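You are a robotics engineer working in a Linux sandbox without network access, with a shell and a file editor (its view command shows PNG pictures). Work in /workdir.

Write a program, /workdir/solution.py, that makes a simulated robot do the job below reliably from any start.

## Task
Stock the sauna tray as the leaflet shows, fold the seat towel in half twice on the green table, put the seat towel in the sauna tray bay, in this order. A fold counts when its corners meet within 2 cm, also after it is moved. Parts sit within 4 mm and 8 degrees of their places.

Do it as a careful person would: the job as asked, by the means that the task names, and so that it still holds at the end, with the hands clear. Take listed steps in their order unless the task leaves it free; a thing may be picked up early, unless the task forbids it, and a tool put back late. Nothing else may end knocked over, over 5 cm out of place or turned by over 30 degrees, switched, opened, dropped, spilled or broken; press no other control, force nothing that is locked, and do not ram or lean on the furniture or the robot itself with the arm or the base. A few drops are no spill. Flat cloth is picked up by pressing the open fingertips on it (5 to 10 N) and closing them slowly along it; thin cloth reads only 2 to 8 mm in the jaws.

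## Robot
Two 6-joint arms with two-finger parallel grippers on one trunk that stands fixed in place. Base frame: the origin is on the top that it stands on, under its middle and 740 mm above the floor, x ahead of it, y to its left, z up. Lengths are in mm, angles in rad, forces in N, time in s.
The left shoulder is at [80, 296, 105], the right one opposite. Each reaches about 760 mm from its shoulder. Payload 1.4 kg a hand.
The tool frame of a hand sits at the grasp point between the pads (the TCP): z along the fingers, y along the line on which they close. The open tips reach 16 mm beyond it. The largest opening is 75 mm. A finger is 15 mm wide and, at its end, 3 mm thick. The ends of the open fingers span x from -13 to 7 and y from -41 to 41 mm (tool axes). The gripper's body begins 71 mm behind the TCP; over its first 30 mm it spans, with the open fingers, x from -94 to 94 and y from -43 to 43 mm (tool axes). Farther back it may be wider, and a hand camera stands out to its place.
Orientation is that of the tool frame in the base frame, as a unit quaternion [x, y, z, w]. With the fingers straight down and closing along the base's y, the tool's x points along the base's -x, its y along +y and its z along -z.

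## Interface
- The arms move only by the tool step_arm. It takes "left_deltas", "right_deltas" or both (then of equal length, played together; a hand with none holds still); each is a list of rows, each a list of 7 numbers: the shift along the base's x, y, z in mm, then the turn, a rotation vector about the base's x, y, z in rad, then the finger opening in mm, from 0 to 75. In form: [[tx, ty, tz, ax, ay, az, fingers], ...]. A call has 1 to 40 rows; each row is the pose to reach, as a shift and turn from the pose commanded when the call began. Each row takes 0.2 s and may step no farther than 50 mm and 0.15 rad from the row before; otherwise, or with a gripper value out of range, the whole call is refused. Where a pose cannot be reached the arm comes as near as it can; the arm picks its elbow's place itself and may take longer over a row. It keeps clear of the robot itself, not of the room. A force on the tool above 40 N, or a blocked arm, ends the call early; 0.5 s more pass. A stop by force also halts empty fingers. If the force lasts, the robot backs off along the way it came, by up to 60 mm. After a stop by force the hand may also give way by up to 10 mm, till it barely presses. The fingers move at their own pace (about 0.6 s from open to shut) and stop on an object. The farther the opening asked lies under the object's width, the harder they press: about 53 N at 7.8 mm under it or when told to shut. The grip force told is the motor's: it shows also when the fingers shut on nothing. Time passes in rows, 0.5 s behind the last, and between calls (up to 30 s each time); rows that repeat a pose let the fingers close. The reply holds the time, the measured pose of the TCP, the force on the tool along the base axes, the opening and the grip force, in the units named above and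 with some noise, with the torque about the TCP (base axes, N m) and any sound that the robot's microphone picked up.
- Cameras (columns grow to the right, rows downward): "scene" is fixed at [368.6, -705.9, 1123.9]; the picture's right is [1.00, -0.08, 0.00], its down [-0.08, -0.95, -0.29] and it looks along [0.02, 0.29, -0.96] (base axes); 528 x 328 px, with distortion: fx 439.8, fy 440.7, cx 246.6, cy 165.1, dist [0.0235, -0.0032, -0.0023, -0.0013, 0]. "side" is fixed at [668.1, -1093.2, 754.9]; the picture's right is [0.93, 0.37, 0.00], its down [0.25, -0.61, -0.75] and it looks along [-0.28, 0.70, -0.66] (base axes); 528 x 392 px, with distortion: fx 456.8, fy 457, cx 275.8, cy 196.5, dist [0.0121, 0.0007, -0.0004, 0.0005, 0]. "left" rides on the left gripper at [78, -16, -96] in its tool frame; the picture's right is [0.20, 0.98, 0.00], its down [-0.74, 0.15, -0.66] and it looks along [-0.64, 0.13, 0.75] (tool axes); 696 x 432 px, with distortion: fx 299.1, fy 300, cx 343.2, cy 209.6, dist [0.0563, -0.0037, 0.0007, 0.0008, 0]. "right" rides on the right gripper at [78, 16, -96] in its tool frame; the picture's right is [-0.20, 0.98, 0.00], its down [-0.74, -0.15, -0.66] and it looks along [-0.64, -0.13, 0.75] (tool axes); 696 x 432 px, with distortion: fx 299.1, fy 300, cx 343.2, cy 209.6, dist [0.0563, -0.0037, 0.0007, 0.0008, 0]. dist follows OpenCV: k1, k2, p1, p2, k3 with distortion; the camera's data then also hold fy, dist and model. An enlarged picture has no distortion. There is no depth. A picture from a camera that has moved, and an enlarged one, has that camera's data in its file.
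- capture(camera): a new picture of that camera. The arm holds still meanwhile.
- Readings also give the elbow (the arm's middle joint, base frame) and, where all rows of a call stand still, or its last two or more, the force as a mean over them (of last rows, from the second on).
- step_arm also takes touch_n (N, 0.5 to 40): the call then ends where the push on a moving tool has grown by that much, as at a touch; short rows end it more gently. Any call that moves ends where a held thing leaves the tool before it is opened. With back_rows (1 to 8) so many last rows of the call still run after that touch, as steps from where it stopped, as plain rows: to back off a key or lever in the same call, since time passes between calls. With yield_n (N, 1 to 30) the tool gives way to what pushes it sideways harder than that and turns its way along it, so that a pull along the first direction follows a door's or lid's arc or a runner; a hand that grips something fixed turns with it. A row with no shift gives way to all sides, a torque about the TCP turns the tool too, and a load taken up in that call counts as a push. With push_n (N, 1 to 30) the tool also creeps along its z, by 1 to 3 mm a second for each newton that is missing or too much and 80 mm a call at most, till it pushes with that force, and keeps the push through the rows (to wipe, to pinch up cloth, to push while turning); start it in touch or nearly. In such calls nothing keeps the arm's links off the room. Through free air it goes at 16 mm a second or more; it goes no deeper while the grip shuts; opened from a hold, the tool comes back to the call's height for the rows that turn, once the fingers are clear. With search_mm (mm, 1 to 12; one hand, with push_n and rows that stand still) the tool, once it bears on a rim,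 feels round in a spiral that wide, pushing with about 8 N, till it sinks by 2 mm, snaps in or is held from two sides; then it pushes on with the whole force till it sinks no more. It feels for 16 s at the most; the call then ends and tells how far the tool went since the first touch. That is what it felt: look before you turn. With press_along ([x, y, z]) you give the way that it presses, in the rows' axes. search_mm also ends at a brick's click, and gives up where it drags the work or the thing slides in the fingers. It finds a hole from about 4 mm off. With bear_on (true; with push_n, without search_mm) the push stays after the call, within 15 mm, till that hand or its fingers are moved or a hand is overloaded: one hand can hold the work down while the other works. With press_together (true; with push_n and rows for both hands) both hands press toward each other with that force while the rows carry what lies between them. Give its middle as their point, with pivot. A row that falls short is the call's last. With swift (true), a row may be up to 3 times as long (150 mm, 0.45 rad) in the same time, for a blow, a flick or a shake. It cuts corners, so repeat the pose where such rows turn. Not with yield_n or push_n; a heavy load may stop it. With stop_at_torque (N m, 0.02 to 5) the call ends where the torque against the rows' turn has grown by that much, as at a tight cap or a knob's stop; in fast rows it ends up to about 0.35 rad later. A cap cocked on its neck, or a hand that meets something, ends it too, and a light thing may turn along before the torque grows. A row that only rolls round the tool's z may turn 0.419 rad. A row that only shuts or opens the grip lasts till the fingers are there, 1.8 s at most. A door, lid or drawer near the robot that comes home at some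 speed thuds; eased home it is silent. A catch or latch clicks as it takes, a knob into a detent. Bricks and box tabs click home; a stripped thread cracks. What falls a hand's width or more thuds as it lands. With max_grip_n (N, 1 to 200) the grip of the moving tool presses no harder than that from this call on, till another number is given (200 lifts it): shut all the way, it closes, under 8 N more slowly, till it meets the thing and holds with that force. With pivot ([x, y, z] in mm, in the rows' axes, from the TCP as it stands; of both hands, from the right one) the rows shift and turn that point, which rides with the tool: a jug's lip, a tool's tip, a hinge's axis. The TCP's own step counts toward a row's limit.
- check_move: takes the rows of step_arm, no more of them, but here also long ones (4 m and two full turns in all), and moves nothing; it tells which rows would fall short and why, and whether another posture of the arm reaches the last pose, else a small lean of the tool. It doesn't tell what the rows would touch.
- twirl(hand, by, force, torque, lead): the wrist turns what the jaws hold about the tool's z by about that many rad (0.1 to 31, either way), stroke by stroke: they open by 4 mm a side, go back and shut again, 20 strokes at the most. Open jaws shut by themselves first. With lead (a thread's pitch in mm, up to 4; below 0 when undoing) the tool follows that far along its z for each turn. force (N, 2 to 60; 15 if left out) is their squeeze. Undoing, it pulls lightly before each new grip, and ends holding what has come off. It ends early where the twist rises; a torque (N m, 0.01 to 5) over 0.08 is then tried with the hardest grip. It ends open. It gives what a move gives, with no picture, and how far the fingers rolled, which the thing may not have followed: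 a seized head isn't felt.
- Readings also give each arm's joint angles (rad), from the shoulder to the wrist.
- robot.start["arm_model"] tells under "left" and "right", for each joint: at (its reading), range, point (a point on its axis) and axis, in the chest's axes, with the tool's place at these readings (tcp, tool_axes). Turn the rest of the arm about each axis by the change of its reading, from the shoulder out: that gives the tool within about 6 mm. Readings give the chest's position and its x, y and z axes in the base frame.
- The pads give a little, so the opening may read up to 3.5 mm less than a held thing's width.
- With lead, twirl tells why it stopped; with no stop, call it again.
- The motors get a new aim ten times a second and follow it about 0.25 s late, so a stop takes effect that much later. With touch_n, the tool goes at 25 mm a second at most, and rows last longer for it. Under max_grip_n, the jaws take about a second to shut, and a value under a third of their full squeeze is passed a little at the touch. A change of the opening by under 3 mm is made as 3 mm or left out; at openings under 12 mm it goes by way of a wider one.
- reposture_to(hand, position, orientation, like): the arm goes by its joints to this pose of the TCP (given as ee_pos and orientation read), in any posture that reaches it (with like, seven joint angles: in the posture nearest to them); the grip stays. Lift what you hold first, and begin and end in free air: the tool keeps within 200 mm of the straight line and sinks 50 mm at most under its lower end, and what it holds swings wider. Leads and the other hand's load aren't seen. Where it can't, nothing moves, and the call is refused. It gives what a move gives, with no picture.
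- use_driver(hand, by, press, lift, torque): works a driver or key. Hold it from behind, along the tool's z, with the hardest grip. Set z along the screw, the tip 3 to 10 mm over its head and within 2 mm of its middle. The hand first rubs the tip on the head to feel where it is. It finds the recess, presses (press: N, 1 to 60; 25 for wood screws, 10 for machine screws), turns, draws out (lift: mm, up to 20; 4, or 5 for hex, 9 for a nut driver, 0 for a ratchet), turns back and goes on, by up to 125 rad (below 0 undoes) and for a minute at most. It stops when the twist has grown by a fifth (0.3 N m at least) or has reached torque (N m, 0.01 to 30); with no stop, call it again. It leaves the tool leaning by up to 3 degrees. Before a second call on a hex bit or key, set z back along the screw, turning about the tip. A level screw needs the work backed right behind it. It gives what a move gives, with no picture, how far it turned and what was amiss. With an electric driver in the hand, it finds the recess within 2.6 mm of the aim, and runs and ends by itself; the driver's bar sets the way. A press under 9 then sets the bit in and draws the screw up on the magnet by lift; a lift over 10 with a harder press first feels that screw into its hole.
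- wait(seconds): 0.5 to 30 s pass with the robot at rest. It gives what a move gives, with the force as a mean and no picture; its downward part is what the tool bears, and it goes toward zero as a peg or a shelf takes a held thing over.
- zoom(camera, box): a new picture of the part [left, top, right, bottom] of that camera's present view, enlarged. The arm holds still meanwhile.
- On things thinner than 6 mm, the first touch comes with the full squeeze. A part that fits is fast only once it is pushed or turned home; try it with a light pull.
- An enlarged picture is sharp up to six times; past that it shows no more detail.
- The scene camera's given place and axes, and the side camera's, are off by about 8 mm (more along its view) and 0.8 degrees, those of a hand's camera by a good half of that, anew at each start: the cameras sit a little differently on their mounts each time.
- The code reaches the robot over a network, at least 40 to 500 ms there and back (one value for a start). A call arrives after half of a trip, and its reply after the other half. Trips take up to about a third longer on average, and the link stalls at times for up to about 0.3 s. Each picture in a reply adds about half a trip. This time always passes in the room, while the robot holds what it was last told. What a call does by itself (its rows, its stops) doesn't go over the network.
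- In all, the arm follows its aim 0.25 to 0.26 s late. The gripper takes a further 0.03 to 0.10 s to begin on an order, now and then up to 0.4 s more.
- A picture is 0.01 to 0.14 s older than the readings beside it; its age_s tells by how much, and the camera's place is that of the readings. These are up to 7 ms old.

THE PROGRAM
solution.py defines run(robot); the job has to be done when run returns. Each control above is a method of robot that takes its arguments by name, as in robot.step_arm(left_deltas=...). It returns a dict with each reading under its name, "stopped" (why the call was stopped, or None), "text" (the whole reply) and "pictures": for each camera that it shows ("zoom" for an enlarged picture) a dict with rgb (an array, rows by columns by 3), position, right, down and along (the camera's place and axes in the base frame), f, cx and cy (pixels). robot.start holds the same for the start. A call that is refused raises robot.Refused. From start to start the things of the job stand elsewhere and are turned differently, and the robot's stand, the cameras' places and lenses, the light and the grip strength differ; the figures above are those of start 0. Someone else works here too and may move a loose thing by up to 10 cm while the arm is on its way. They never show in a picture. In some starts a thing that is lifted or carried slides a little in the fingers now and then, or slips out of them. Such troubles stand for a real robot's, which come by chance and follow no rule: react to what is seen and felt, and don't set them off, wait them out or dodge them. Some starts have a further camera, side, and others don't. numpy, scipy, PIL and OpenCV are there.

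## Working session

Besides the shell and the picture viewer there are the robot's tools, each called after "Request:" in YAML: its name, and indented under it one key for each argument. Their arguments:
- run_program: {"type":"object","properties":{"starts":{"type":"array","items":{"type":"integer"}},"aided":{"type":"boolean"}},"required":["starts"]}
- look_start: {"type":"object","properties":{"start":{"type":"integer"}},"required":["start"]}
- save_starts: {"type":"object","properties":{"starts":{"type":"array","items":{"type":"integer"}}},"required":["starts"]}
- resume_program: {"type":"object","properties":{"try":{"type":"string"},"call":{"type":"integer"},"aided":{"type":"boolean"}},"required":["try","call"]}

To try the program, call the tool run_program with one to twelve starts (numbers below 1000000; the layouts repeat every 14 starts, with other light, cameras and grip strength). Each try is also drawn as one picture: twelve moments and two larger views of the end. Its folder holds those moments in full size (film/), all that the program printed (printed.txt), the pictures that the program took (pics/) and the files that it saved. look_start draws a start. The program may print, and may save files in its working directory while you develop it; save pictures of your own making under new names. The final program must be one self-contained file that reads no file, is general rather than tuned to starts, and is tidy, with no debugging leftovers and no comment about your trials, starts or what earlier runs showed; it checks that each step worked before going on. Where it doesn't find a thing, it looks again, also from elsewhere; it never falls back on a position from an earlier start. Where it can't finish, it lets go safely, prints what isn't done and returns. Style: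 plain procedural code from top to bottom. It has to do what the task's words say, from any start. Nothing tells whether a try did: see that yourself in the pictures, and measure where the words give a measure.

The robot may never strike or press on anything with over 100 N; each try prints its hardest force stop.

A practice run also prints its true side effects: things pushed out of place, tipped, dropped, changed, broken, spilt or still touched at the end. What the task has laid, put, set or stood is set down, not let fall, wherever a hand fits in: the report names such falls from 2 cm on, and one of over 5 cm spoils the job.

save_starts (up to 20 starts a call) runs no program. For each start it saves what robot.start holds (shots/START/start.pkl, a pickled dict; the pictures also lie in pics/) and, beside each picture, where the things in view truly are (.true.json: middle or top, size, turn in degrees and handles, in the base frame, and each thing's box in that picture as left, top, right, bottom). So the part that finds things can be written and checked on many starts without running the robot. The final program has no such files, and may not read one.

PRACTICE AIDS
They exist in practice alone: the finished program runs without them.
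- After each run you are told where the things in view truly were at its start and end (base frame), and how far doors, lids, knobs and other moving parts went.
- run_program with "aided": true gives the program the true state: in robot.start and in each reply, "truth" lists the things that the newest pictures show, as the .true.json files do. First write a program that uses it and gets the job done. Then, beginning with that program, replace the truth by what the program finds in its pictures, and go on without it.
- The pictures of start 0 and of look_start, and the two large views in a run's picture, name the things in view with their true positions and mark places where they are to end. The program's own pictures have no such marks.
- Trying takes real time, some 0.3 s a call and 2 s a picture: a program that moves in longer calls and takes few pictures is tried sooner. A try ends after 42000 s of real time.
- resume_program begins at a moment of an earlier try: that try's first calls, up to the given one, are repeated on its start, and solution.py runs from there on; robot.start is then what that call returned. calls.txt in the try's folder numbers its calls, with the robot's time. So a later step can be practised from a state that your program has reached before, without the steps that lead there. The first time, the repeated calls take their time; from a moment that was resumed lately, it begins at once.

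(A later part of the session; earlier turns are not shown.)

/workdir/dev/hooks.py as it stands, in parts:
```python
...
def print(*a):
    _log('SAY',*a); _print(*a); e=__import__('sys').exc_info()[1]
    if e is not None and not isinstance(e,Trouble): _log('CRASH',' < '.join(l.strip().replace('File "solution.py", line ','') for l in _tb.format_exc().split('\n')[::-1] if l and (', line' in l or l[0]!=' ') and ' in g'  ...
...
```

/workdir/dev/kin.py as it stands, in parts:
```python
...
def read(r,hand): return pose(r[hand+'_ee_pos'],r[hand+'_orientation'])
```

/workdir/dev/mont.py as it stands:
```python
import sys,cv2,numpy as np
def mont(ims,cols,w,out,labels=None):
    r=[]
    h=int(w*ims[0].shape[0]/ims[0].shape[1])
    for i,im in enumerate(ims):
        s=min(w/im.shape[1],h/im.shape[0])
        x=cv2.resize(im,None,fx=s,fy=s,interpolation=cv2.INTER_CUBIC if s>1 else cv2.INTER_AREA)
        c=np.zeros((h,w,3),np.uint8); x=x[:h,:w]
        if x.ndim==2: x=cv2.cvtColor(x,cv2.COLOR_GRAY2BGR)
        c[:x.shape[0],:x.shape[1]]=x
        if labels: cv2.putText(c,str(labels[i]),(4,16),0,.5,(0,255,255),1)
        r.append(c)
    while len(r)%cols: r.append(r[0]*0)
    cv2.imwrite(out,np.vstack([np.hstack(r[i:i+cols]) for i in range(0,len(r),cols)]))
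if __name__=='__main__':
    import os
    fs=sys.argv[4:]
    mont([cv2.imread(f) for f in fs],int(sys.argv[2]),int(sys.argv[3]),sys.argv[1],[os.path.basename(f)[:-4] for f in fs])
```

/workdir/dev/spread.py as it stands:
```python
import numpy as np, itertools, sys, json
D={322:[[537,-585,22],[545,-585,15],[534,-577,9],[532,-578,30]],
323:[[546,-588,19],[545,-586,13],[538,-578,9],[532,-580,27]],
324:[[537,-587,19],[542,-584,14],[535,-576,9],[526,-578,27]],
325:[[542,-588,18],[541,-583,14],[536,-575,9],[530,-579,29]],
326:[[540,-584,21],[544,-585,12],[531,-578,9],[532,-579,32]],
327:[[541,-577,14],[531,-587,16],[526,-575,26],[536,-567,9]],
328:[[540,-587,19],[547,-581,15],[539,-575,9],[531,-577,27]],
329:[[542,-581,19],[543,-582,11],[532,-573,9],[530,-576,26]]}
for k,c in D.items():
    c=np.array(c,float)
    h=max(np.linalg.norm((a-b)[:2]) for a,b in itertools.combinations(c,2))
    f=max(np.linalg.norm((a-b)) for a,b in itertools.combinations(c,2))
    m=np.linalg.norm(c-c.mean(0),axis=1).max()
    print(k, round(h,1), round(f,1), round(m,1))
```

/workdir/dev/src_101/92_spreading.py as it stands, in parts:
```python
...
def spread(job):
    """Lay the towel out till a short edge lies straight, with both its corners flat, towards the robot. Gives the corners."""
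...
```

View /workdir/tmp/m.png

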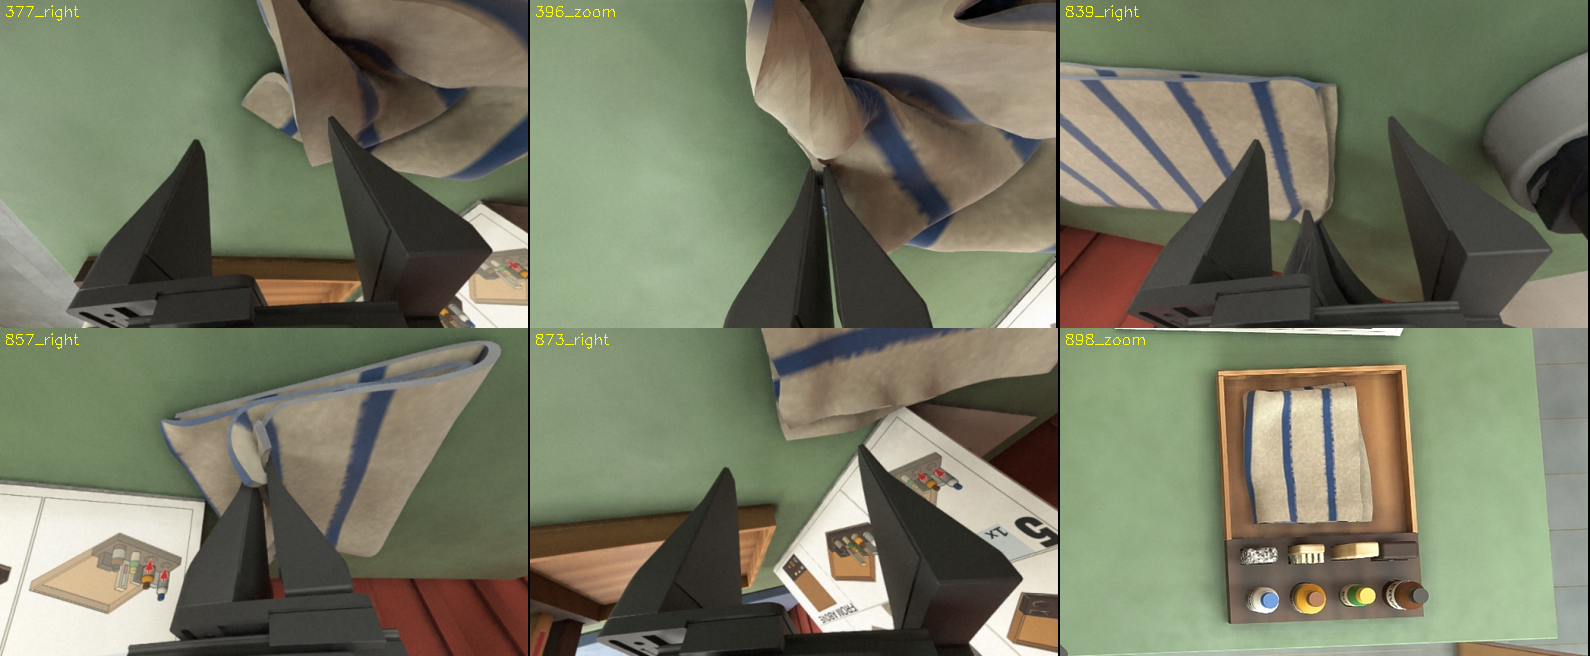

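```bash
cd /workdir && for d in runs/100_* runs/088_start257 runs/087_start2{29,43}; do echo "== $d $(grep -E 'PLEAT' $d/log.txt | head -2 | cut -d' ' -f4- | tr '\n' ' ') $(grep -m1 -E 'FRAMES|BENCH' $d/log.txt | cut -d' ' -f3-)"; awk '/ STOW/{s=1} s' $d/log.txt | grep -E 'corner|push_n|max_grip' | head -5 | cut -d' ' -f3- | sed "s/{.*}//; s/step r//; s/the commanded.*//" | cut -c1-105; done; grep -h PLEAT runs/08[78]_*/log.txt | wc -l; for d in runs/08[78]_*; do echo -n "$(basename $d): $(grep -E 'PLEAT' $d/log.txt | head -2 | cut -d' ' -f5- | tr '\n' ' ') lay $(grep -c LAY_OUT $d/log.txt); "; done
```

```text
== runs/100_start207 left 4.5 right 0.0  PLACE_FRAMES
 corner 452 -219 square 101 runs [72 54] true#3 err 1.9 -2.3 -3.0
   8 d 0.0 0.0 0.0 at 421 -186 26 F -2 -2 8 gap 74.9 0.0  
   4 d 0.0 0.0 0.0 at 421 -186 26 F -2 -1 8 gap 74.9 0.1  
   15 d 7.0 20.4 0.4 at 434 -162 31 F -0 -0 2 gap 16.4 13.1  stopped in row 15 (right hand): the held thi
   3 d 0.3 2.9 2.0 at 435 -158 32 F 0 -2 4 gap 13.0 47.4  
== runs/100_start225 left 0.9 right 0.0  PLACE_FRAMES
 corner 430 -244 square 97 runs [ 64 120] true#3 err 1.4 -0.1 -3.0
   8 d 0.0 0.0 0.0 at 401 -218 20 F -1 -1 11 gap 74.8 0.0  
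   4 d 0.0 0.0 0.0 at 401 -218 20 F -2 -1 8 gap 74.8 0.1  
   15 d 10.6 21.3 -0.1 at 418 -194 22 F -2 -0 2 gap 18.0 4.3  stopped in row 15 (right hand): the held th
   3 d 0.6 2.7 1.9 at 419 -191 25 F -0 -1 2 gap 12.1 54.8  
== runs/100_start227 left 4.0 right 0.4  PLACE_FRAMES
 corner 441 -247 square 96 runs [ 68 142] true#3 err 3.0 -1.4 -4.0
   8 d 0.0 0.0 0.0 at 414 -220 19 F -3 -1 9 gap 75.0 0.0  
   4 d 0.0 0.0 0.0 at 414 -220 19 F -3 -1 8 gap 75.0 0.1  
   15 d 11.9 22.9 -5.2 at 429 -196 14 F -1 -0 5 gap 16.4 12.7  
   3 d 0.6 2.8 1.9 at 432 -191 17 F -0 -2 7 gap 12.1 54.7  
== runs/100_start230 left 0.2 right 0.0  PLACE_FRAMES
 corner 442 -244 square 88 runs [ 62 208] true#3 err -2.2 -2.8 -3.0
   8 d 0.0 0.0 0.0 at 416 -215 23 F -3 -1 8 gap 75.0 0.2  
   4 d 0.0 0.0 0.0 at 416 -215 23 F -1 -2 7 gap 75.0 0.0  
   15 d 10.2 20.9 -1.6 at 429 -193 21 F -2 -3 8 gap 17.8 8.5  
   3 d 0.6 2.8 2.0 at 433 -189 25 F 1 -2 6 gap 11.8 57.7  
== runs/100_start232 left 1.1 right 0.2  PLACE_FRAMES
 corner 429 -256 square 88 runs [76 62] true#0 err -7.5 1.3 6.0
   8 d 0.0 0.0 0.0 at 401 -223 23 F -2 -0 11 gap 74.9 0.0  
   4 d 0.0 0.0 0.0 at 401 -224 23 F -2 -0 7 gap 74.9 0.1  
   15 d 10.7 19.6 0.0 at 418 -202 24 F -0 0 2 gap 18.0 8.3  stopped in row 15 (right hand): the held thin
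   3 d 0.7 2.7 2.0 at 421 -198 29 F -1 -2 4 gap 11.7 58.5  
== runs/100_start234 left 1.4 right 0.0  PLACE_FRAMES
 corner 445 -243 square 94 runs [ 64 118] true#3 err 3.5 -0.2 -3.0
   8 d 0.0 0.0 0.0 at 417 -219 19 F -2 -1 9 gap 75.0 0.1  
   4 d 0.0 0.0 0.0 at 417 -218 19 F -2 -0 7 gap 75.0 0.1  
   15 d 10.9 22.5 -2.2 at 433 -194 20 F -1 -1 2 gap 17.7 6.0  stopped in row 15 (right hand): the held th
   3 d 0.6 2.7 1.9 at 435 -190 23 F 0 -2 3 gap 12.1 50.3  
== runs/100_start313 left 0.0 right 3.8  PLACE_FRAMES
 corner 442 -207 square 98 runs [70 62] true#2 err -1.6 -0.5 6.0
   8 d 0.0 0.0 0.0 at 410 -174 28 F -3 -1 10 gap 74.9 0.0  
   4 d 0.0 0.0 0.0 at 410 -174 28 F -1 -1 8 gap 74.9 0.1  
   15 d 7.4 17.0 4.6 at 422 -154 36 F -1 -1 4 gap 16.3 16.1  stopped in row 15 (right hand): the held thi
   3 d 0.4 2.8 2.0 at 425 -149 41 F 1 -1 4 gap 12.0 50.9  
== runs/100_start321 left 0.7 right 0.0  PLACE_FRAMES
 corner 429 -234 square 104 runs [60 74] true#3 err 3.5 -1.1 -8.0
   8 d 0.0 0.0 0.0 at 400 -199 26 F -3 -0 11 gap 74.9 0.1  
   4 d 0.0 0.0 0.0 at 400 -200 27 F -2 -2 8 gap 74.9 0.0  
   15 d 8.5 18.3 3.0 at 416 -179 32 F -2 -1 1 gap 17.8 7.0  stopped in row 15 (right hand): the held thin
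   3 d 0.6 2.8 2.0 at 418 -176 36 F -0 -1 3 gap 12.2 55.7  
== runs/088_start257 left 1.4 right 3.6  PLACE_FRAMES
 corner 457 -188 square 94 runs [68 46] true#0 err -4.5 2.0 5.0
   8 d 0.0 0.0 0.0 at 426 -161 28 F -2 -1 10 gap 75.0 0.1  
   4 d 0.0 0.0 0.0 at 426 -161 29 F -1 -0 7 gap 75.0 0.2  
   15 d 4.1 18.0 5.0 at 434 -137 38 F -0 -0 2 gap 17.2 1.0  stopped in row 15 (right hand): the held thin
   3 d -0.0 2.8 2.0 at 435 -135 40 F -1 -1 1 gap 9.2 53.0  
== runs/087_start229 left 1.1 right 3.9  PLACE_FRAMES
 corner 457 -195 square 92 runs [82 54] true#0 err -5.6 -4.0 5.0
   8 d 0.0 0.0 0.0 at 424 -168 28 F -0 -1 11 gap 74.3 0.1  
   4 d 0.0 0.0 0.0 at 424 -168 29 F -1 -1 8 gap 74.3 0.1  
   15 d 4.7 18.2 4.8 at 436 -146 37 F -1 -1 0 gap 18.4 5.2  stopped in row 15 (right hand): the held thin
   3 d 0.1 2.8 2.0 at 437 -143 41 F -0 -1 2 gap 12.2 50.9  
== runs/087_start243 left 0.0 right 3.5  PLACE_FRAMES
 corner 432 -217 square 96 runs [72 78] true#3 err 8.6 -1.9 -2.0
   8 d 0.0 0.0 0.0 at 404 -189 28 F -3 -1 8 gap 74.8 0.0  
   4 d 0.0 0.0 0.0 at 404 -189 28 F -1 -2 9 gap 74.8 0.1  
   15 d 7.0 17.4 4.2 at 416 -170 36 F -1 -1 2 gap 18.0 5.9  stopped in row 15 (right hand): the held thin
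   3 d 0.3 2.8 2.0 at 416 -166 39 F 1 -2 4 gap 12.2 52.0  
54
087_start198: 0.0 0.0  lay 1; 087_start199: 3.3 0.0  lay 1; 087_start202: 0.6 0.0  lay 1; 087_start210: 5.5 1.2  lay 2; 087_start229: 1.1 3.9  lay 2; 087_start243: 0.0 3.5  lay 1; 088_start195: 1.0 0.0  lay 1; 088_start204:  lay ; 088_start206: 1.3 0.0  lay 1; 088_start211: 0.3 0.0  lay 1; 088_start214: 0.0 0.0  lay 1; 088_start219: 4.8 0.0  lay 1; 088_start221: 3.1 0.0  lay 1; 088_start222: 5.6 0.2  lay 4; 088_start224: 5.2 0.8  lay 1; 088_start257: 1.4 3.6  lay 4; grep: runs/088_start204/log.txt: No such file or directory
grep: runs/088_start204/log.txt: No such file or directory
```

```bash
cd /workdir && python dev/mont.py tmp/m.png 3 530 runs/101_start327/pics/{1358_right,1376_right,1384_zoom,1390_right,1413_zoom}.png $(ls runs/101_start326/pics/*_right.png | sort -V | tail -1)
```

```text
(no output)
```

View /workdir/tmp/m.png

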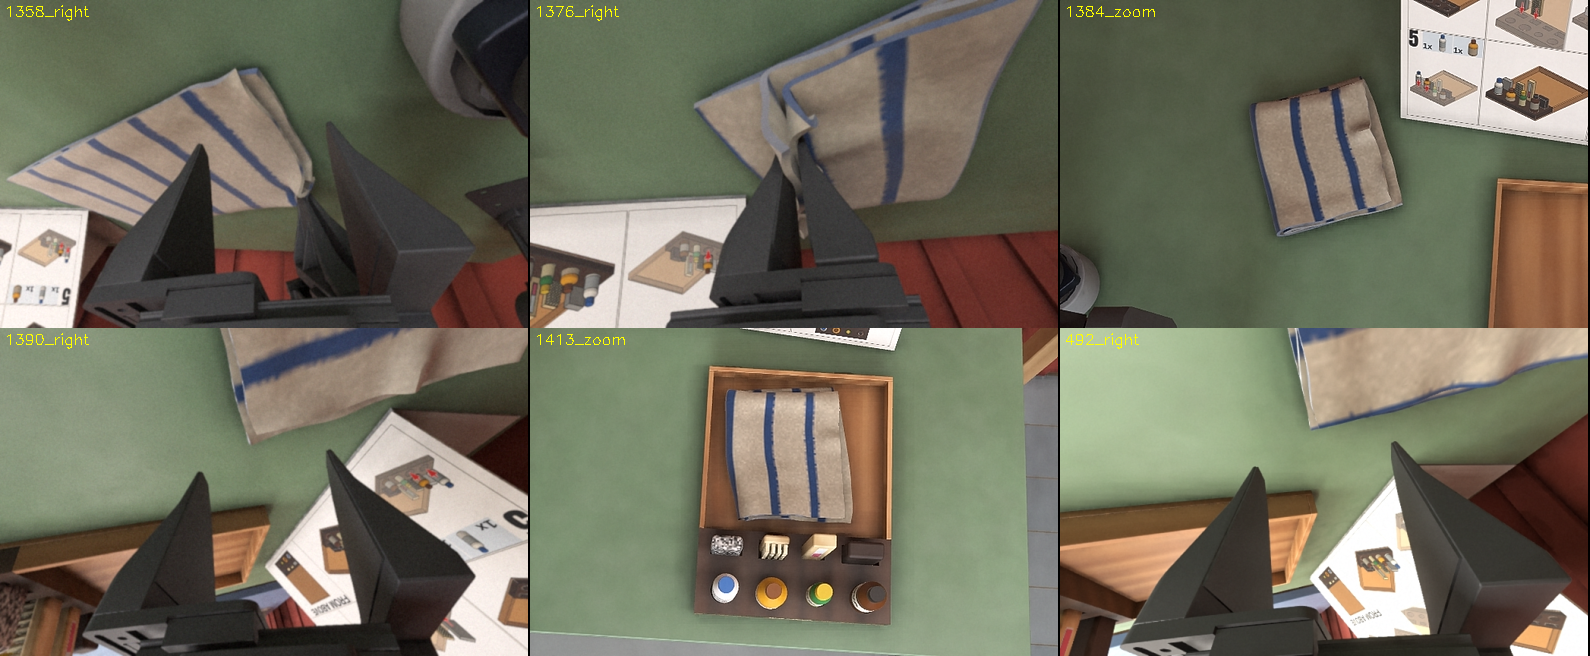

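```bash
cd /workdir && cat > dev/t181.py <<'E'
import numpy as np
exec(open('dev/spread.py').read().split('for k,c')[0])
R=np.array([[.7071,.7071],[-.7071,.7071]])
S=[]
for k,c in D.items():
    c=np.array(c,float); o=[3,0,1,2] if k==327 else [2,1,0,3]
    S.append((c[o,:2]-c[o[0],:2])@R)
for r in [[11,-1,12,1,1,-1],[7,-4,6,-8,-4,-11],[12,2,14,4,1,0],[12,1,10,-4,1,0],[12,-1,10,-7,-6,-6],[9,-2,9,-4,-4,-5],[5,-4,2,-16,-16,-17],[6,-4,8,-7,-5,-8]]:
    S.append(np.r_[[[0,0]],np.reshape(r,(3,2))].astype(float))
S=np.array(S)
for du in (0,1,2,3,4):
  for dv in (0,3,5,7):
    T=S.copy(); T[:,2:]+=[du,dv]
    m=np.linalg.norm(T[:,:,None]-T[:,None],axis=3).max((1,2))
    print(du,dv,'mean %.1f'%m.mean(),np.round(np.sort(m)[-5:],1),' L1-L4 %.1f'%np.linalg.norm(T[:,3],axis=1).mean())
E
python dev/t181.py; diff dev/src_089/95_folding.py dev/src/95_folding.py
```

```text
0 0 mean 15.7 [16.5 17.1 18.7 20.6 24.7]  L1-L4 7.1
0 3 mean 15.2 [16.1 16.1 18.1 18.1 23.3]  L1-L4 5.8
0 5 mean 15.1 [16.1 16.5 16.6 18.  22.5]  L1-L4 5.7
0 7 mean 15.2 [15.6 16.1 17.8 18.1 21.8]  L1-L4 6.0
1 0 mean 15.5 [16.1 16.2 17.7 21.1 23.9]  L1-L4 7.1
1 3 mean 15.0 [16.1 16.6 17.1 18.7 22.4]  L1-L4 5.6
1 5 mean 14.9 [16.1 17.  17.2 17.5 21.5]  L1-L4 5.3
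1 7 mean 15.0 [16.1 16.1 17.1 18.6 20.9]  L1-L4 5.5
2 0 mean 15.5 [16.2 16.5 16.8 21.7 23. ]  L1-L4 7.2
2 3 mean 15.0 [16.1 16.1 17.5 19.3 21.5]  L1-L4 5.6
2 5 mean 15.0 [16.1 16.1 17.9 18.4 20.6]  L1-L4 5.1
2 7 mean 15.2 [16.1 16.5 17.  19.4 19.9]  L1-L4 5.3
3 0 mean 15.7 [16.1 17.2 17.5 22.2 22.3]  L1-L4 7.4
3 3 mean 15.3 [16.3 16.6 18.4 20.  20.6]  L1-L4 5.7
3 5 mean 15.3 [16.4 17.  18.6 19.2 19.7]  L1-L4 5.1
3 7 mean 15.5 [17.  17.3 17.8 19.  20.2]  L1-L4 5.2
4 0 mean 16.2 [16.8 18.1 18.4 21.4 22.9]  L1-L4 7.7
4 3 mean 15.8 [17.3 17.5 19.3 19.7 20.7]  L1-L4 6.0
4 5 mean 15.7 [17.4 17.9 18.8 19.3 20.1]  L1-L4 5.2
4 7 mean 15.9 [17.9 18.  18.1 18.7 21.1]  L1-L4 5.2
63,64c63,64
<     grips = widened({**grips, "left": turning("left", grips["left"], 0, 0.35)}, np.clip(span(lower) - span(corners), -16, 6))
<     end = edge_frame(lower) @ shift(0.5, -GAIN, 3 * TOWEL_THICKNESS) @ turn(2, -0.03)
---
>     grips = widened({**grips, "left": turning("left", grips["left"], 0, 0.35)}, np.clip(span(lower) - span(corners) - 2, -16, 6))
>     end = edge_frame(lower) @ shift(-2, -GAIN, 3 * TOWEL_THICKNESS) @ turn(2, -0.016)
99c99
<     grips, beside = widened(grips, -6), shift(-5, span(near) / 2 - 3, 0)
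---
>     grips, beside = widened(grips, -6), shift(-5, span(near) / 2 - 2, 0)
106c106
<     grips = {"left": shift(0, 1, 0) @ turning("left", grips["left"], 0, 0.38), "right": turned["right"][-1]}
---
>     grips = {"left": shift(0, 3, 0) @ turning("left", grips["left"], 0, 0.38), "right": turned["right"][-1]}
```

```bash
cd /workdir && sed -i 's|grips, beside = widened(grips, -6), shift(-5, span(near) / 2 - 2, 0)|grips, beside = widened(grips, -6), shift(-3, span(near) / 2 + 3, 0)|; s|grips = {"left": shift(0, 3, 0) @ turning("left", grips\["left"\], 0, 0.38)|grips = {"left": shift(0, 2, 0) @ turning("left", grips["left"], 0, 0.38)|' dev/src/95_folding.py && diff dev/src_101/95_folding.py dev/src/95_folding.py; cat dev/src/*.py > solution.py; head -32 solution.py; cat dev/src/99_run.py; grep -n -i -E '\b(start [0-9]|trial|earlier run|debug|truth|open\()' solution.py | head
```

```text
99c99
<     grips, beside = widened(grips, -6), shift(-5, span(near) / 2 - 2, 0)
---
>     grips, beside = widened(grips, -6), shift(-3, span(near) / 2 + 3, 0)
106c106
<     grips = {"left": shift(0, 3, 0) @ turning("left", grips["left"], 0, 0.38), "right": turned["right"][-1]}
---
>     grips = {"left": shift(0, 2, 0) @ turning("left", grips["left"], 0, 0.38), "right": turned["right"][-1]}
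"""Stock the sauna tray, fold the seat towel in half twice and lay it in the tray's bay.

Lengths are in mm, angles in rad. A pose is a 4 x 4 matrix; most helpers also take stacks of them.
"""
from contextlib import suppress
from itertools import islice, product
from types import SimpleNamespace

import cv2
import numpy as np
from numpy.linalg import inv, norm
from scipy.optimize import least_squares
from scipy.spatial.transform import Rotation


# ---------------------------------------------------------------- poses

def turn(axis, angle):
    """A rotation about x, y or z (axis 0, 1 or 2)."""
    angle = np.asarray(angle, float)
    i, j = (axis + 1) % 3, (axis + 2) % 3
    T = np.zeros(angle.shape + (4, 4))
    T[..., axis, axis] = T[..., 3, 3] = 1
    T[..., i, i] = T[..., j, j] = np.cos(angle)
    T[..., j, i] = np.sin(angle)
    T[..., i, j] = -np.sin(angle)
    return T


def shift(x, y, z):
    point = np.stack(np.broadcast_arrays(x, y, z), -1)
    T = np.tile(np.eye(4), point.shape[:-1] + (1, 1))


# ---------------------------------------------------------------- the job

def prepare(job):
    """Clear the scene camera's view, find everything, and learn the right arm's errors."""
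    for hand in SIDE:
        find_mount(job, hand)
    if tool_now(job, "right")[1, 3] > -450:
        rise(job, "right")
    follow(job, {"right": np.array([joints_now(job, "right"), PARKED["right"]])})
    survey(job)
    shift_world(job, calibrate(job) @ inv(job.tray))


def finish_towel(job):
    """Fold the towel and lay it in the bay, going on from however it lies."""
    free_hands(job)
    stow(job, fold_towel(job))


def persist(job, step, tries):
    """Do a step, and begin it again when it goes wrong."""
    for _ in range(tries - 1):
        try:
            return step(job)
        except SETBACKS as trouble:
            print(f"Trying again: {trouble}.")
    step(job)


def give_up(job, trouble):
    """Put down what the hands hold, take them out of the way, and tell what is left to do."""
    with suppress(*SETBACKS):
        if job.load:
            land(job, tool_now(job, "right"), load_pose(job)[2, 3] + 30)
            let_go(job, job.load.width + PICK_PLAY)
        free_hands(job)
    undone = [f"the {name} is not stocked" for name in PARTS if name not in job.stocked]
    undone += ["the towel is not folded twice"] * (job.folds < 2) + ["the towel is not laid in the bay"]
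    print(f"Stopped because {trouble}. Not done: {'; '.join(undone)}.")


def run(robot):
    job = begin(robot)
    try:
        persist(job, prepare, 3)
        for name in PARTS:
            stock(job, name)
        persist(job, prepare_desk, 3)
        persist(job, finish_towel, 10)
        print("The tray is stocked, and the folded towel lies in its bay.")
    except SETBACKS as trouble:
        give_up(job, trouble)
```

Request:
run_program:
  starts: [330,331,332,333,334,335,336,337]

```text
start 330: the program ran to its end; ended at 970 s after 501 calls; force stops 0; side effects: none; picture: runs/103_start330/film.png
truly, at the start (base frame, mm): tar shampoo bottle middle [317.0, -431.0, 57.0], turned 14.0 degrees; lotion bottle middle [381.0, -381.0, 52.0], turned -130.0 degrees; birch scent bottle middle [232.0, -488.0, 49.0], turned -176.0 degrees; sauna honey bottle middle [282.0, -367.0, 40.0], turned -59.0 degrees; tar soap bar middle [173.0, -437.0, 35.0], turned 120.0 degrees; sauna sand timer middle [458.0, -277.0, 9.0], turned -51.0 degrees; nail brush middle [403.0, -198.0, 43.0], turned -158.0 degrees; pumice stone middle [154.0, -278.0, 38.0], turned 53.0 degrees; seat towel middle [223.0, -124.0, 20.0], its own corners [[189.0, -124.0, 3.0], [96.0, -152.0, 8.0], [230.0, -249.0, 3.0], [311.0, 32.0, 3.0]], 31% lying open; green table top [375.0, -191.0, 0.0], turned -45.0 degrees; sauna tray bay top [541.0, -463.0, 5.0], turned -45.0 degrees; sauna tray middle [502.0, -502.0, 15.0], turned -45.0 degrees; leaflet middle [717.0, -275.0, 133.0], turned -43.0 degrees
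truly, at the end (base frame, mm): tar shampoo bottle middle [466.0, -676.0, 63.0], turned 15.0 degrees; lotion bottle middle [331.0, -539.0, 58.0], turned -160.0 degrees; birch scent bottle middle [421.0, -629.0, 55.0], turned 154.0 degrees; sauna honey bottle middle [377.0, -586.0, 46.0], turned -135.0 degrees; tar soap bar middle [505.0, -627.0, 41.0], turned 135.0 degrees; sauna sand timer middle [459.0, -581.0, 71.0], turned -45.0 degrees; nail brush middle [418.0, -540.0, 49.0], turned -46.0 degrees; pumice stone middle [373.0, -495.0, 44.0], turned -46.0 degrees; seat towel middle [529.0, -456.0, 18.0], its own corners [[544.0, -584.0, 20.0], [540.0, -584.0, 11.0], [537.0, -572.0, 9.0], [533.0, -578.0, 28.0]], 27% lying open; green table top [375.0, -191.0, 0.0], turned -45.0 degrees; sauna tray bay top [541.0, -463.0, 5.0], turned -45.0 degrees
The tray is stocked, and the folded towel lies in its bay.

start 331: the program ran to its end; ended at 855 s after 485 calls; force stops 0; side effects: none; picture: runs/103_start331/film.png
truly, at the start (base frame, mm): tar shampoo bottle middle [397.0, -239.0, 57.0], turned 113.0 degrees; lotion bottle middle [373.0, -379.0, 52.0], turned -59.0 degrees; birch scent bottle middle [272.0, -360.0, 49.0], turned -129.0 degrees; sauna honey bottle middle [160.0, -397.0, 40.0], turned -115.0 degrees; tar soap bar middle [319.0, -405.0, 35.0], turned -28.0 degrees; sauna sand timer middle [459.0, -298.0, 9.0], turned -41.0 degrees; nail brush middle [357.0, -283.0, 43.0], turned -65.0 degrees; pumice stone middle [205.0, -317.0, 38.0], turned 137.0 degrees; seat towel middle [283.0, -120.0, 21.0], its own corners [[249.0, -109.0, 3.0], [158.0, -122.0, 5.0], [261.0, -235.0, 5.0], [357.0, 1.0, 3.0]], 28% lying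 open; green table top [375.0, -191.0, 0.0], turned -45.0 degrees; sauna tray bay top [541.0, -463.0, 5.0], turned -45.0 degrees; sauna tray middle [502.0, -502.0, 15.0], turned -45.0 degrees; leaflet middle [726.0, -247.0, 133.0], turned -36.0 degrees
truly, at the end (base frame, mm): tar shampoo bottle middle [466.0, -675.0, 63.0], turned 71.0 degrees; lotion bottle middle [332.0, -538.0, 58.0], turned -92.0 degrees; birch scent bottle middle [421.0, -630.0, 55.0], turned 4.0 degrees; sauna honey bottle middle [378.0, -585.0, 46.0], turned 97.0 degrees; tar soap bar middle [505.0, -627.0, 41.0], turned -46.0 degrees; sauna sand timer middle [460.0, -583.0, 71.0], turned -45.0 degrees; nail brush middle [419.0, -541.0, 49.0], turned -45.0 degrees; pumice stone middle [374.0, -495.0, 44.0], turned 135.0 degrees; seat towel middle [534.0, -460.0, 18.0], its own corners [[541.0, -587.0, 20.0], [539.0, -588.0, 12.0], [535.0, -578.0, 9.0], [532.0, -581.0, 28.0]], 26% lying open; green table top [375.0, -191.0, 0.0], turned -45.0 degrees; sauna tray bay top [541.0, -463.0, 5.0], turned -45.0 degrees
The tray is stocked, and the folded towel lies in its bay.

start 332: the program ran to its end; ended at 992 s after 463 calls; force stops 0; side effects: none; picture: runs/103_start332/film.png
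truly, at the start (base frame, mm): tar shampoo bottle middle [376.0, -264.0, 57.0], turned 66.0 degrees; lotion bottle middle [357.0, -399.0, 52.0], turned -63.0 degrees; birch scent bottle middle [216.0, -346.0, 49.0], turned -41.0 degrees; sauna honey bottle middle [273.0, -443.0, 40.0], turned 39.0 degrees; tar soap bar middle [231.0, -405.0, 35.0], turned 30.0 degrees; sauna sand timer middle [463.0, -269.0, 9.0], turned -42.0 degrees; nail brush middle [391.0, -353.0, 43.0], turned 93.0 degrees; pumice stone middle [172.0, -389.0, 38.0], turned 58.0 degrees; seat towel middle [230.0, -118.0, 22.0], its own corners [[203.0, -99.0, 3.0], [110.0, -88.0, 5.0], [171.0, -218.0, 5.0], [370.0, -20.0, 3.0]], 29% lying open; green table top [375.0, -191.0, 0.0], turned -45.0 degrees; sauna tray bay top [541.0, -463.0, 5.0], turned -45.0 degrees; sauna tray middle [502.0, -502.0, 15.0], turned -45.0 degrees
truly, at the end (base frame, mm): tar shampoo bottle middle [466.0, -675.0, 63.0], turned 36.0 degrees; lotion bottle middle [331.0, -538.0, 58.0], turned -95.0 degrees; birch scent bottle middle [420.0, -630.0, 55.0], turned 19.0 degrees; sauna honey bottle middle [375.0, -585.0, 46.0], turned 54.0 degrees; tar soap bar middle [506.0, -628.0, 41.0], turned -45.0 degrees; sauna sand timer middle [459.0, -583.0, 71.0], turned -46.0 degrees; nail brush middle [419.0, -541.0, 49.0], turned -45.0 degrees; pumice stone middle [372.0, -497.0, 44.0], turned 135.0 degrees; seat towel middle [534.0, -459.0, 18.0], its own corners [[548.0, -586.0, 19.0], [541.0, -586.0, 14.0], [538.0, -577.0, 9.0], [537.0, -579.0, 29.0]], 26% lying open; green table top [375.0, -191.0, 0.0], turned -45.0 degrees; sauna tray bay top [541.0, -463.0, 5.0], turned -45.0 degrees
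The tray is stocked, and the folded towel lies in its bay.

start 333: the program ran to its end; ended at 882 s after 468 calls; force stops 0; side effects: none; picture: runs/103_start333/film.png
truly, at the start (base frame, mm): tar shampoo bottle middle [280.0, -460.0, 57.0], turned -133.0 degrees; lotion bottle middle [419.0, -204.0, 52.0], turned -52.0 degrees; birch scent bottle middle [304.0, -328.0, 49.0], turned 95.0 degrees; sauna honey bottle middle [175.0, -342.0, 40.0], turned 51.0 degrees; tar soap bar middle [350.0, -264.0, 35.0], turned -135.0 degrees; sauna sand timer middle [374.0, -346.0, 9.0], turned -49.0 degrees; nail brush middle [199.0, -427.0, 43.0], turned -88.0 degrees; pumice stone middle [234.0, -389.0, 38.0], turned -64.0 degrees; seat towel middle [276.0, -142.0, 21.0], its own corners [[243.0, -131.0, 3.0], [152.0, -144.0, 4.0], [249.0, -253.0, 4.0], [352.0, -19.0, 3.0]], 28% lying open; green table top [375.0, -191.0, 0.0], turned -45.0 degrees; sauna tray bay top [541.0, -463.0, 5.0], turned -45.0 degrees; sauna tray middle [502.0, -502.0, 15.0], turned -45.0 degrees
truly, at the end (base frame, mm): tar shampoo bottle middle [466.0, -675.0, 63.0], turned -148.0 degrees; lotion bottle middle [331.0, -538.0, 58.0], turned -85.0 degrees; birch scent bottle middle [422.0, -628.0, 55.0], turned -71.0 degrees; sauna honey bottle middle [378.0, -585.0, 46.0], turned -40.0 degrees; tar soap bar middle [506.0, -627.0, 41.0], turned 135.0 degrees; sauna sand timer middle [459.0, -581.0, 71.0], turned -46.0 degrees; nail brush middle [418.0, -542.0, 49.0], turned -45.0 degrees; pumice stone middle [373.0, -497.0, 44.0], turned -45.0 degrees; seat towel middle [531.0, -458.0, 18.0], its own corners [[549.0, -585.0, 18.0], [542.0, -586.0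, 10.0], [530.0, -576.0, 9.0], [533.0, -579.0, 30.0]], 26% lying open; green table top [375.0, -191.0, 0.0], turned -45.0 degrees; sauna tray bay top [541.0, -463.0, 5.0], turned -45.0 degrees
The tray is stocked, and the folded towel lies in its bay.

start 334: the program ran to its end; ended at 6195 s after 5745 calls; force stops 4, the hardest at 48 N; side effects: none; picture: runs/103_start334/film.png
truly, at the start (base frame, mm): tar shampoo bottle middle [381.0, -262.0, 57.0], turned -43.0 degrees; lotion bottle middle [256.0, -347.0, 52.0], turned -31.0 degrees; birch scent bottle middle [262.0, -477.0, 49.0], turned -61.0 degrees; sauna honey bottle middle [157.0, -282.0, 40.0], turned -98.0 degrees; tar soap bar middle [334.0, -365.0, 35.0], turned -176.0 degrees; sauna sand timer middle [437.0, -307.0, 9.0], turned -49.0 degrees; nail brush middle [402.0, -199.0, 43.0], turned -82.0 degrees; pumice stone middle [128.0, -384.0, 38.0], turned 112.0 degrees; seat towel middle [240.0, -164.0, 21.0], its own corners [[210.0, -152.0, 3.0], [114.0, -163.0, 6.0], [216.0, -281.0, 4.0], [318.0, -46.0, 3.0]], 28% lying open; green table top [375.0, -191.0, 0.0], turned -45.0 degrees; sauna tray bay top [541.0, -463.0, 5.0], turned -45.0 degrees; sauna tray middle [502.0, -502.0, 15.0], turned -45.0 degrees; leaflet middle [726.0, -233.0, 133.0], turned -46.0 degrees
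truly, at the end (base frame, mm): tar shampoo bottle middle [247.0, -209.0, 37.0], turned 151.0 degrees; lotion bottle middle [222.0, -171.0, 21.0], turned -25.0 degrees; birch scent bottle middle [297.0, -139.0, 54.0], turned -17.0 degrees; sauna honey bottle middle [173.0, -281.0, 20.0], turned 51.0 degrees; tar soap bar middle [174.0, -330.0, 35.0], turned -124.0 degrees; sauna sand timer middle [239.0, -224.0, 9.0], turned -38.0 degrees; nail brush middle [285.0, -40.0, 17.0], turned -31.0 degrees; pumice stone middle [153.0, -458.0, 44.0], turned 146.0 degrees; seat towel middle [288.0, -45.0, 12.0], its own corners [[290.0, 35.0, 3.0], [137.0, 63.0, 3.0], [122.0, -138.0, 3.0], [417.0, -156.0, 3.0]], 48% lying open; green table top [375.0, -191.0, 0.0], turned -45.0 degrees; sauna tray bay top [309.0, -393.0, 5.0], turned -34.0 degrees
Trying again: the hand has no way to take the pumice stone where it was.
Trying again: the hand has no way to take the pumice stone where it was.
Trying again: the hand has no way to take the pumice stone where it was.
Trying again: the right arm fell short of its goal.
Trying again: the nail brush is no longer where it was.
Trying again: the arm stopped in row 1 (right hand): the force on the tool passed its limit at 45 N (the readings are from after the stop).
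Trying again: the arm stopped in row 1 (right hand): the force on the tool passed its limit at 48 N (the readings are from after the stop).
Trying again: the arm stopped in row 1 (right hand): the force on the tool passed its limit at 46 N (the readings are from after the stop).
Trying again: the nail brush is no longer where it was.
Trying again: the hand did not get down to the nail brush.
Trying again: the hand has no way to take the nail brush where it was.
Trying again: the right arm fell short of its goal.
Trying again: the right arm fell short of its goal.
Trying again: the right arm fell short of its goal.
Trying again: the right arm fell short of its goal.
Trying again: the right arm fell short of its goal.
Trying again: the hand has no way to take the nail brush where it was.
Trying again: the nail brush is no longer where it was.
Trying again: the hand has no way to take the nail brush where it was.
Trying again: the hand has no way to take the nail brush where it was.
Trying again: the hand has no way to take the nail brush where it was.
Trying again: the hand has no way to take the nail brush where it was.
Trying again: the nail brush is no longer where it was.
Trying again: the hand has no way to take the nail brush where it was.
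Trying again: the hand has no way to take the nail brush where it was.
Trying again: the fingers missed the nail brush.
Trying again: the nail brush is no longer where it was.
Trying again: the arm stopped in row 3 (right hand): the force on the tool passed its limit at 48 N (the readings are from after the stop).
Trying again: the hand has no way to take the nail brush where it was.
Stopped because the hand has no way to take the nail brush where it was. Not done: the nail brush is not stocked; the soap is not stocked; the sand timer is not stocked; the tar bottle is not stocked; the birch bottle is not stocked; the honey bottle is not stocked; the lotion bottle is not stocked; the towel is not folded twice; the towel is not laid in the bay.

start 335: the program ran to its end; ended at 1171 s after 624 calls; force stops 0; side effects: none; picture: runs/103_start335/film.png
truly, at the start (base frame, mm): tar shampoo bottle middle [446.0, -171.0, 57.0], turned -172.0 degrees; lotion bottle middle [266.0, -372.0, 52.0], turned -109.0 degrees; birch scent bottle middle [258.0, -497.0, 49.0], turned 87.0 degrees; sauna honey bottle middle [221.0, -420.0, 40.0], turned -56.0 degrees; tar soap bar middle [302.0, -447.0, 35.0], turned -28.0 degrees; sauna sand timer middle [441.0, -292.0, 9.0], turned -46.0 degrees; nail brush middle [399.0, -223.0, 43.0], turned -173.0 degrees; pumice stone middle [377.0, -371.0, 38.0], turned -64.0 degrees; seat towel middle [232.0, -166.0, 21.0], its own corners [[199.0, -159.0, 3.0], [106.0, -171.0, 4.0], [215.0, -284.0, 6.0], [327.0, -31.0, 3.0]], 29% lying open; green table top [375.0, -191.0, 0.0], turned -45.0 degrees; sauna tray bay top [541.0, -463.0, 5.0], turned -45.0 degrees; sauna tray middle [502.0, -502.0, 15.0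], turned -45.0 degrees
truly, at the end (base frame, mm): tar shampoo bottle middle [600.0, -553.0, 42.0], turned 162.0 degrees; lotion bottle middle [266.0, -372.0, 52.0], turned -109.0 degrees; birch scent bottle middle [258.0, -497.0, 49.0], turned 87.0 degrees; sauna honey bottle middle [221.0, -420.0, 40.0], turned -56.0 degrees; tar soap bar middle [506.0, -628.0, 41.0], turned -44.0 degrees; sauna sand timer middle [459.0, -583.0, 71.0], turned -46.0 degrees; nail brush middle [418.0, -541.0, 49.0], turned -45.0 degrees; pumice stone middle [374.0, -496.0, 44.0], turned -45.0 degrees; seat towel middle [232.0, -166.0, 21.0], its own corners [[199.0, -159.0, 3.0], [106.0, -171.0, 4.0], [215.0, -284.0, 6.0], [327.0, -31.0, 3.0]], 29% lying open; green table top [375.0, -191.0, 0.0], turned -45.0 degrees; sauna tray bay top [541.0, -463.0, 5.0], turned -45.0 degrees
Trying again: the tar bottle slipped in the fingers.
Trying again: the tar bottle is no longer where it was.
Trying again: the tar bottle is no longer where it was.
Trying again: the tar bottle is no longer where it was.
Trying again: the tar bottle is no longer where it was.
Trying again: the tar bottle is no longer where it was.
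Trying again: the tar bottle is no longer where it was.
Trying again: the tar bottle is no longer where it was.
Trying again: the tar bottle is no longer where it was.
Trying again: the tar bottle is no longer where it was.
Stopped because the tar bottle is no longer where it was. Not done: the tar bottle is not stocked; the birch bottle is not stocked; the honey bottle is not stocked; the lotion bottle is not stocked; the towel is not folded twice; the towel is not laid in the bay.

start 336: the program ran to its end; ended at 1406 s after 761 calls; force stops 0; side effects: none; picture: runs/103_start336/film.png
truly, at the start (base frame, mm): tar shampoo bottle middle [446.0, -172.0, 57.0], turned 150.0 degrees; lotion bottle middle [362.0, -381.0, 52.0], turned -80.0 degrees; birch scent bottle middle [277.0, -473.0, 49.0], turned 8.0 degrees; sauna honey bottle middle [161.0, -324.0, 40.0], turned -136.0 degrees; tar soap bar middle [194.0, -393.0, 35.0], turned -39.0 degrees; sauna sand timer middle [464.0, -266.0, 9.0], turned -49.0 degrees; nail brush middle [276.0, -357.0, 43.0], turned 11.0 degrees; pumice stone middle [342.0, -276.0, 38.0], turned -110.0 degrees; seat towel middle [214.0, -137.0, 21.0], its own corners [[191.0, -116.0, 3.0], [102.0, -80.0, 6.0], [129.0, -212.0, 8.0], [345.0, -72.0, 3.0]], 27% lying open; green table top [375.0, -191.0, 0.0], turned -45.0 degrees; sauna tray bay top [541.0, -463.0, 5.0], turned -45.0 degrees; sauna tray middle [502.0, -502.0, 15.0], turned -45.0 degrees
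truly, at the end (base frame, mm): tar shampoo bottle middle [466.0, -675.0, 63.0], turned 53.0 degrees; lotion bottle middle [332.0, -538.0, 58.0], turned -107.0 degrees; birch scent bottle middle [421.0, -630.0, 55.0], turned -97.0 degrees; sauna honey bottle middle [376.0, -584.0, 46.0], turned -165.0 degrees; tar soap bar middle [505.0, -629.0, 41.0], turned -45.0 degrees; sauna sand timer middle [458.0, -582.0, 71.0], turned -45.0 degrees; nail brush middle [418.0, -540.0, 49.0], turned -46.0 degrees; pumice stone middle [373.0, -496.0, 44.0], turned 135.0 degrees; seat towel middle [527.0, -458.0, 18.0], its own corners [[543.0, -580.0, 31.0], [536.0, -579.0, 9.0], [546.0, -582.0, 13.0], [550.0, -582.0, 19.0]], 26% lying open; green table top [375.0, -191.0, 0.0], turned -45.0 degrees; sauna tray bay top [541.0, -463.0, 5.0], turned -45.0 degrees
Trying again: the sand timer slipped in the fingers.
Trying again: the tar bottle slipped in the fingers.
Trying again: the honey bottle slipped in the fingers.
Trying again: no room for the left arm to move the towel.
The tray is stocked, and the folded towel lies in its bay.

start 337: the program ran to its end; ended at 1244 s after 639 calls; force stops 0; side effects: none; picture: runs/103_start337/film.png
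truly, at the start (base frame, mm): tar shampoo bottle middle [466.0, -176.0, 57.0], turned 115.0 degrees; lotion bottle middle [417.0, -241.0, 52.0], turned -8.0 degrees; birch scent bottle middle [280.0, -426.0, 49.0], turned 175.0 degrees; sauna honey bottle middle [140.0, -359.0, 40.0], turned -57.0 degrees; tar soap bar middle [357.0, -401.0, 35.0], turned -115.0 degrees; sauna sand timer middle [437.0, -313.0, 9.0], turned -37.0 degrees; nail brush middle [351.0, -314.0, 43.0], turned 159.0 degrees; pumice stone middle [233.0, -380.0, 38.0], turned -74.0 degrees; seat towel middle [233.0, -166.0, 21.0], its own corners [[197.0, -155.0, 3.0], [108.0, -168.0, 4.0], [208.0, -282.0, 5.0], [326.0, -29.0, 3.0]], 29% lying open; green table top [375.0, -191.0, 0.0], turned -45.0 degrees; sauna tray bay top [541.0, -463.0, 5.0], turned -45.0 degrees; sauna tray middle [502.0, -502.0, 15.0], turned -45.0 degrees
truly, at the end (base frame, mm): tar shampoo bottle middle [466.0, -675.0, 63.0], turned 70.0 degrees; lotion bottle middle [329.0, -537.0, 58.0], turned 89.0 degrees; birch scent bottle middle [421.0, -631.0, 55.0], turned -156.0 degrees; sauna honey bottle middle [377.0, -584.0, 46.0], turned 166.0 degrees; tar soap bar middle [506.0, -628.0, 41.0], turned 135.0 degrees; sauna sand timer middle [459.0, -581.0, 71.0], turned -45.0 degrees; nail brush middle [419.0, -541.0, 49.0], turned -45.0 degrees; pumice stone middle [372.0, -496.0, 44.0], turned -45.0 degrees; seat towel middle [532.0, -459.0, 18.0], its own corners [[544.0, -587.0, 19.0], [539.0, -588.0, 13.0], [534.0, -578.0, 9.0], [533.0, -580.0, 30.0]], 26% lying open; green table top [375.0, -191.0, 0.0], turned -45.0 degrees; sauna tray bay top [541.0, -463.0, 5.0], turned -45.0 degrees
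Trying again: the soap slipped in the fingers.
Trying again: the hand has no way to take the soap where it was.
Trying again: the hand has no way to take the soap where it was.
Trying again: the honey bottle is no longer where it was.
Trying again: the lotion bottle slipped in the fingers.
The tray is stocked, and the folded towel lies in its bay.
```

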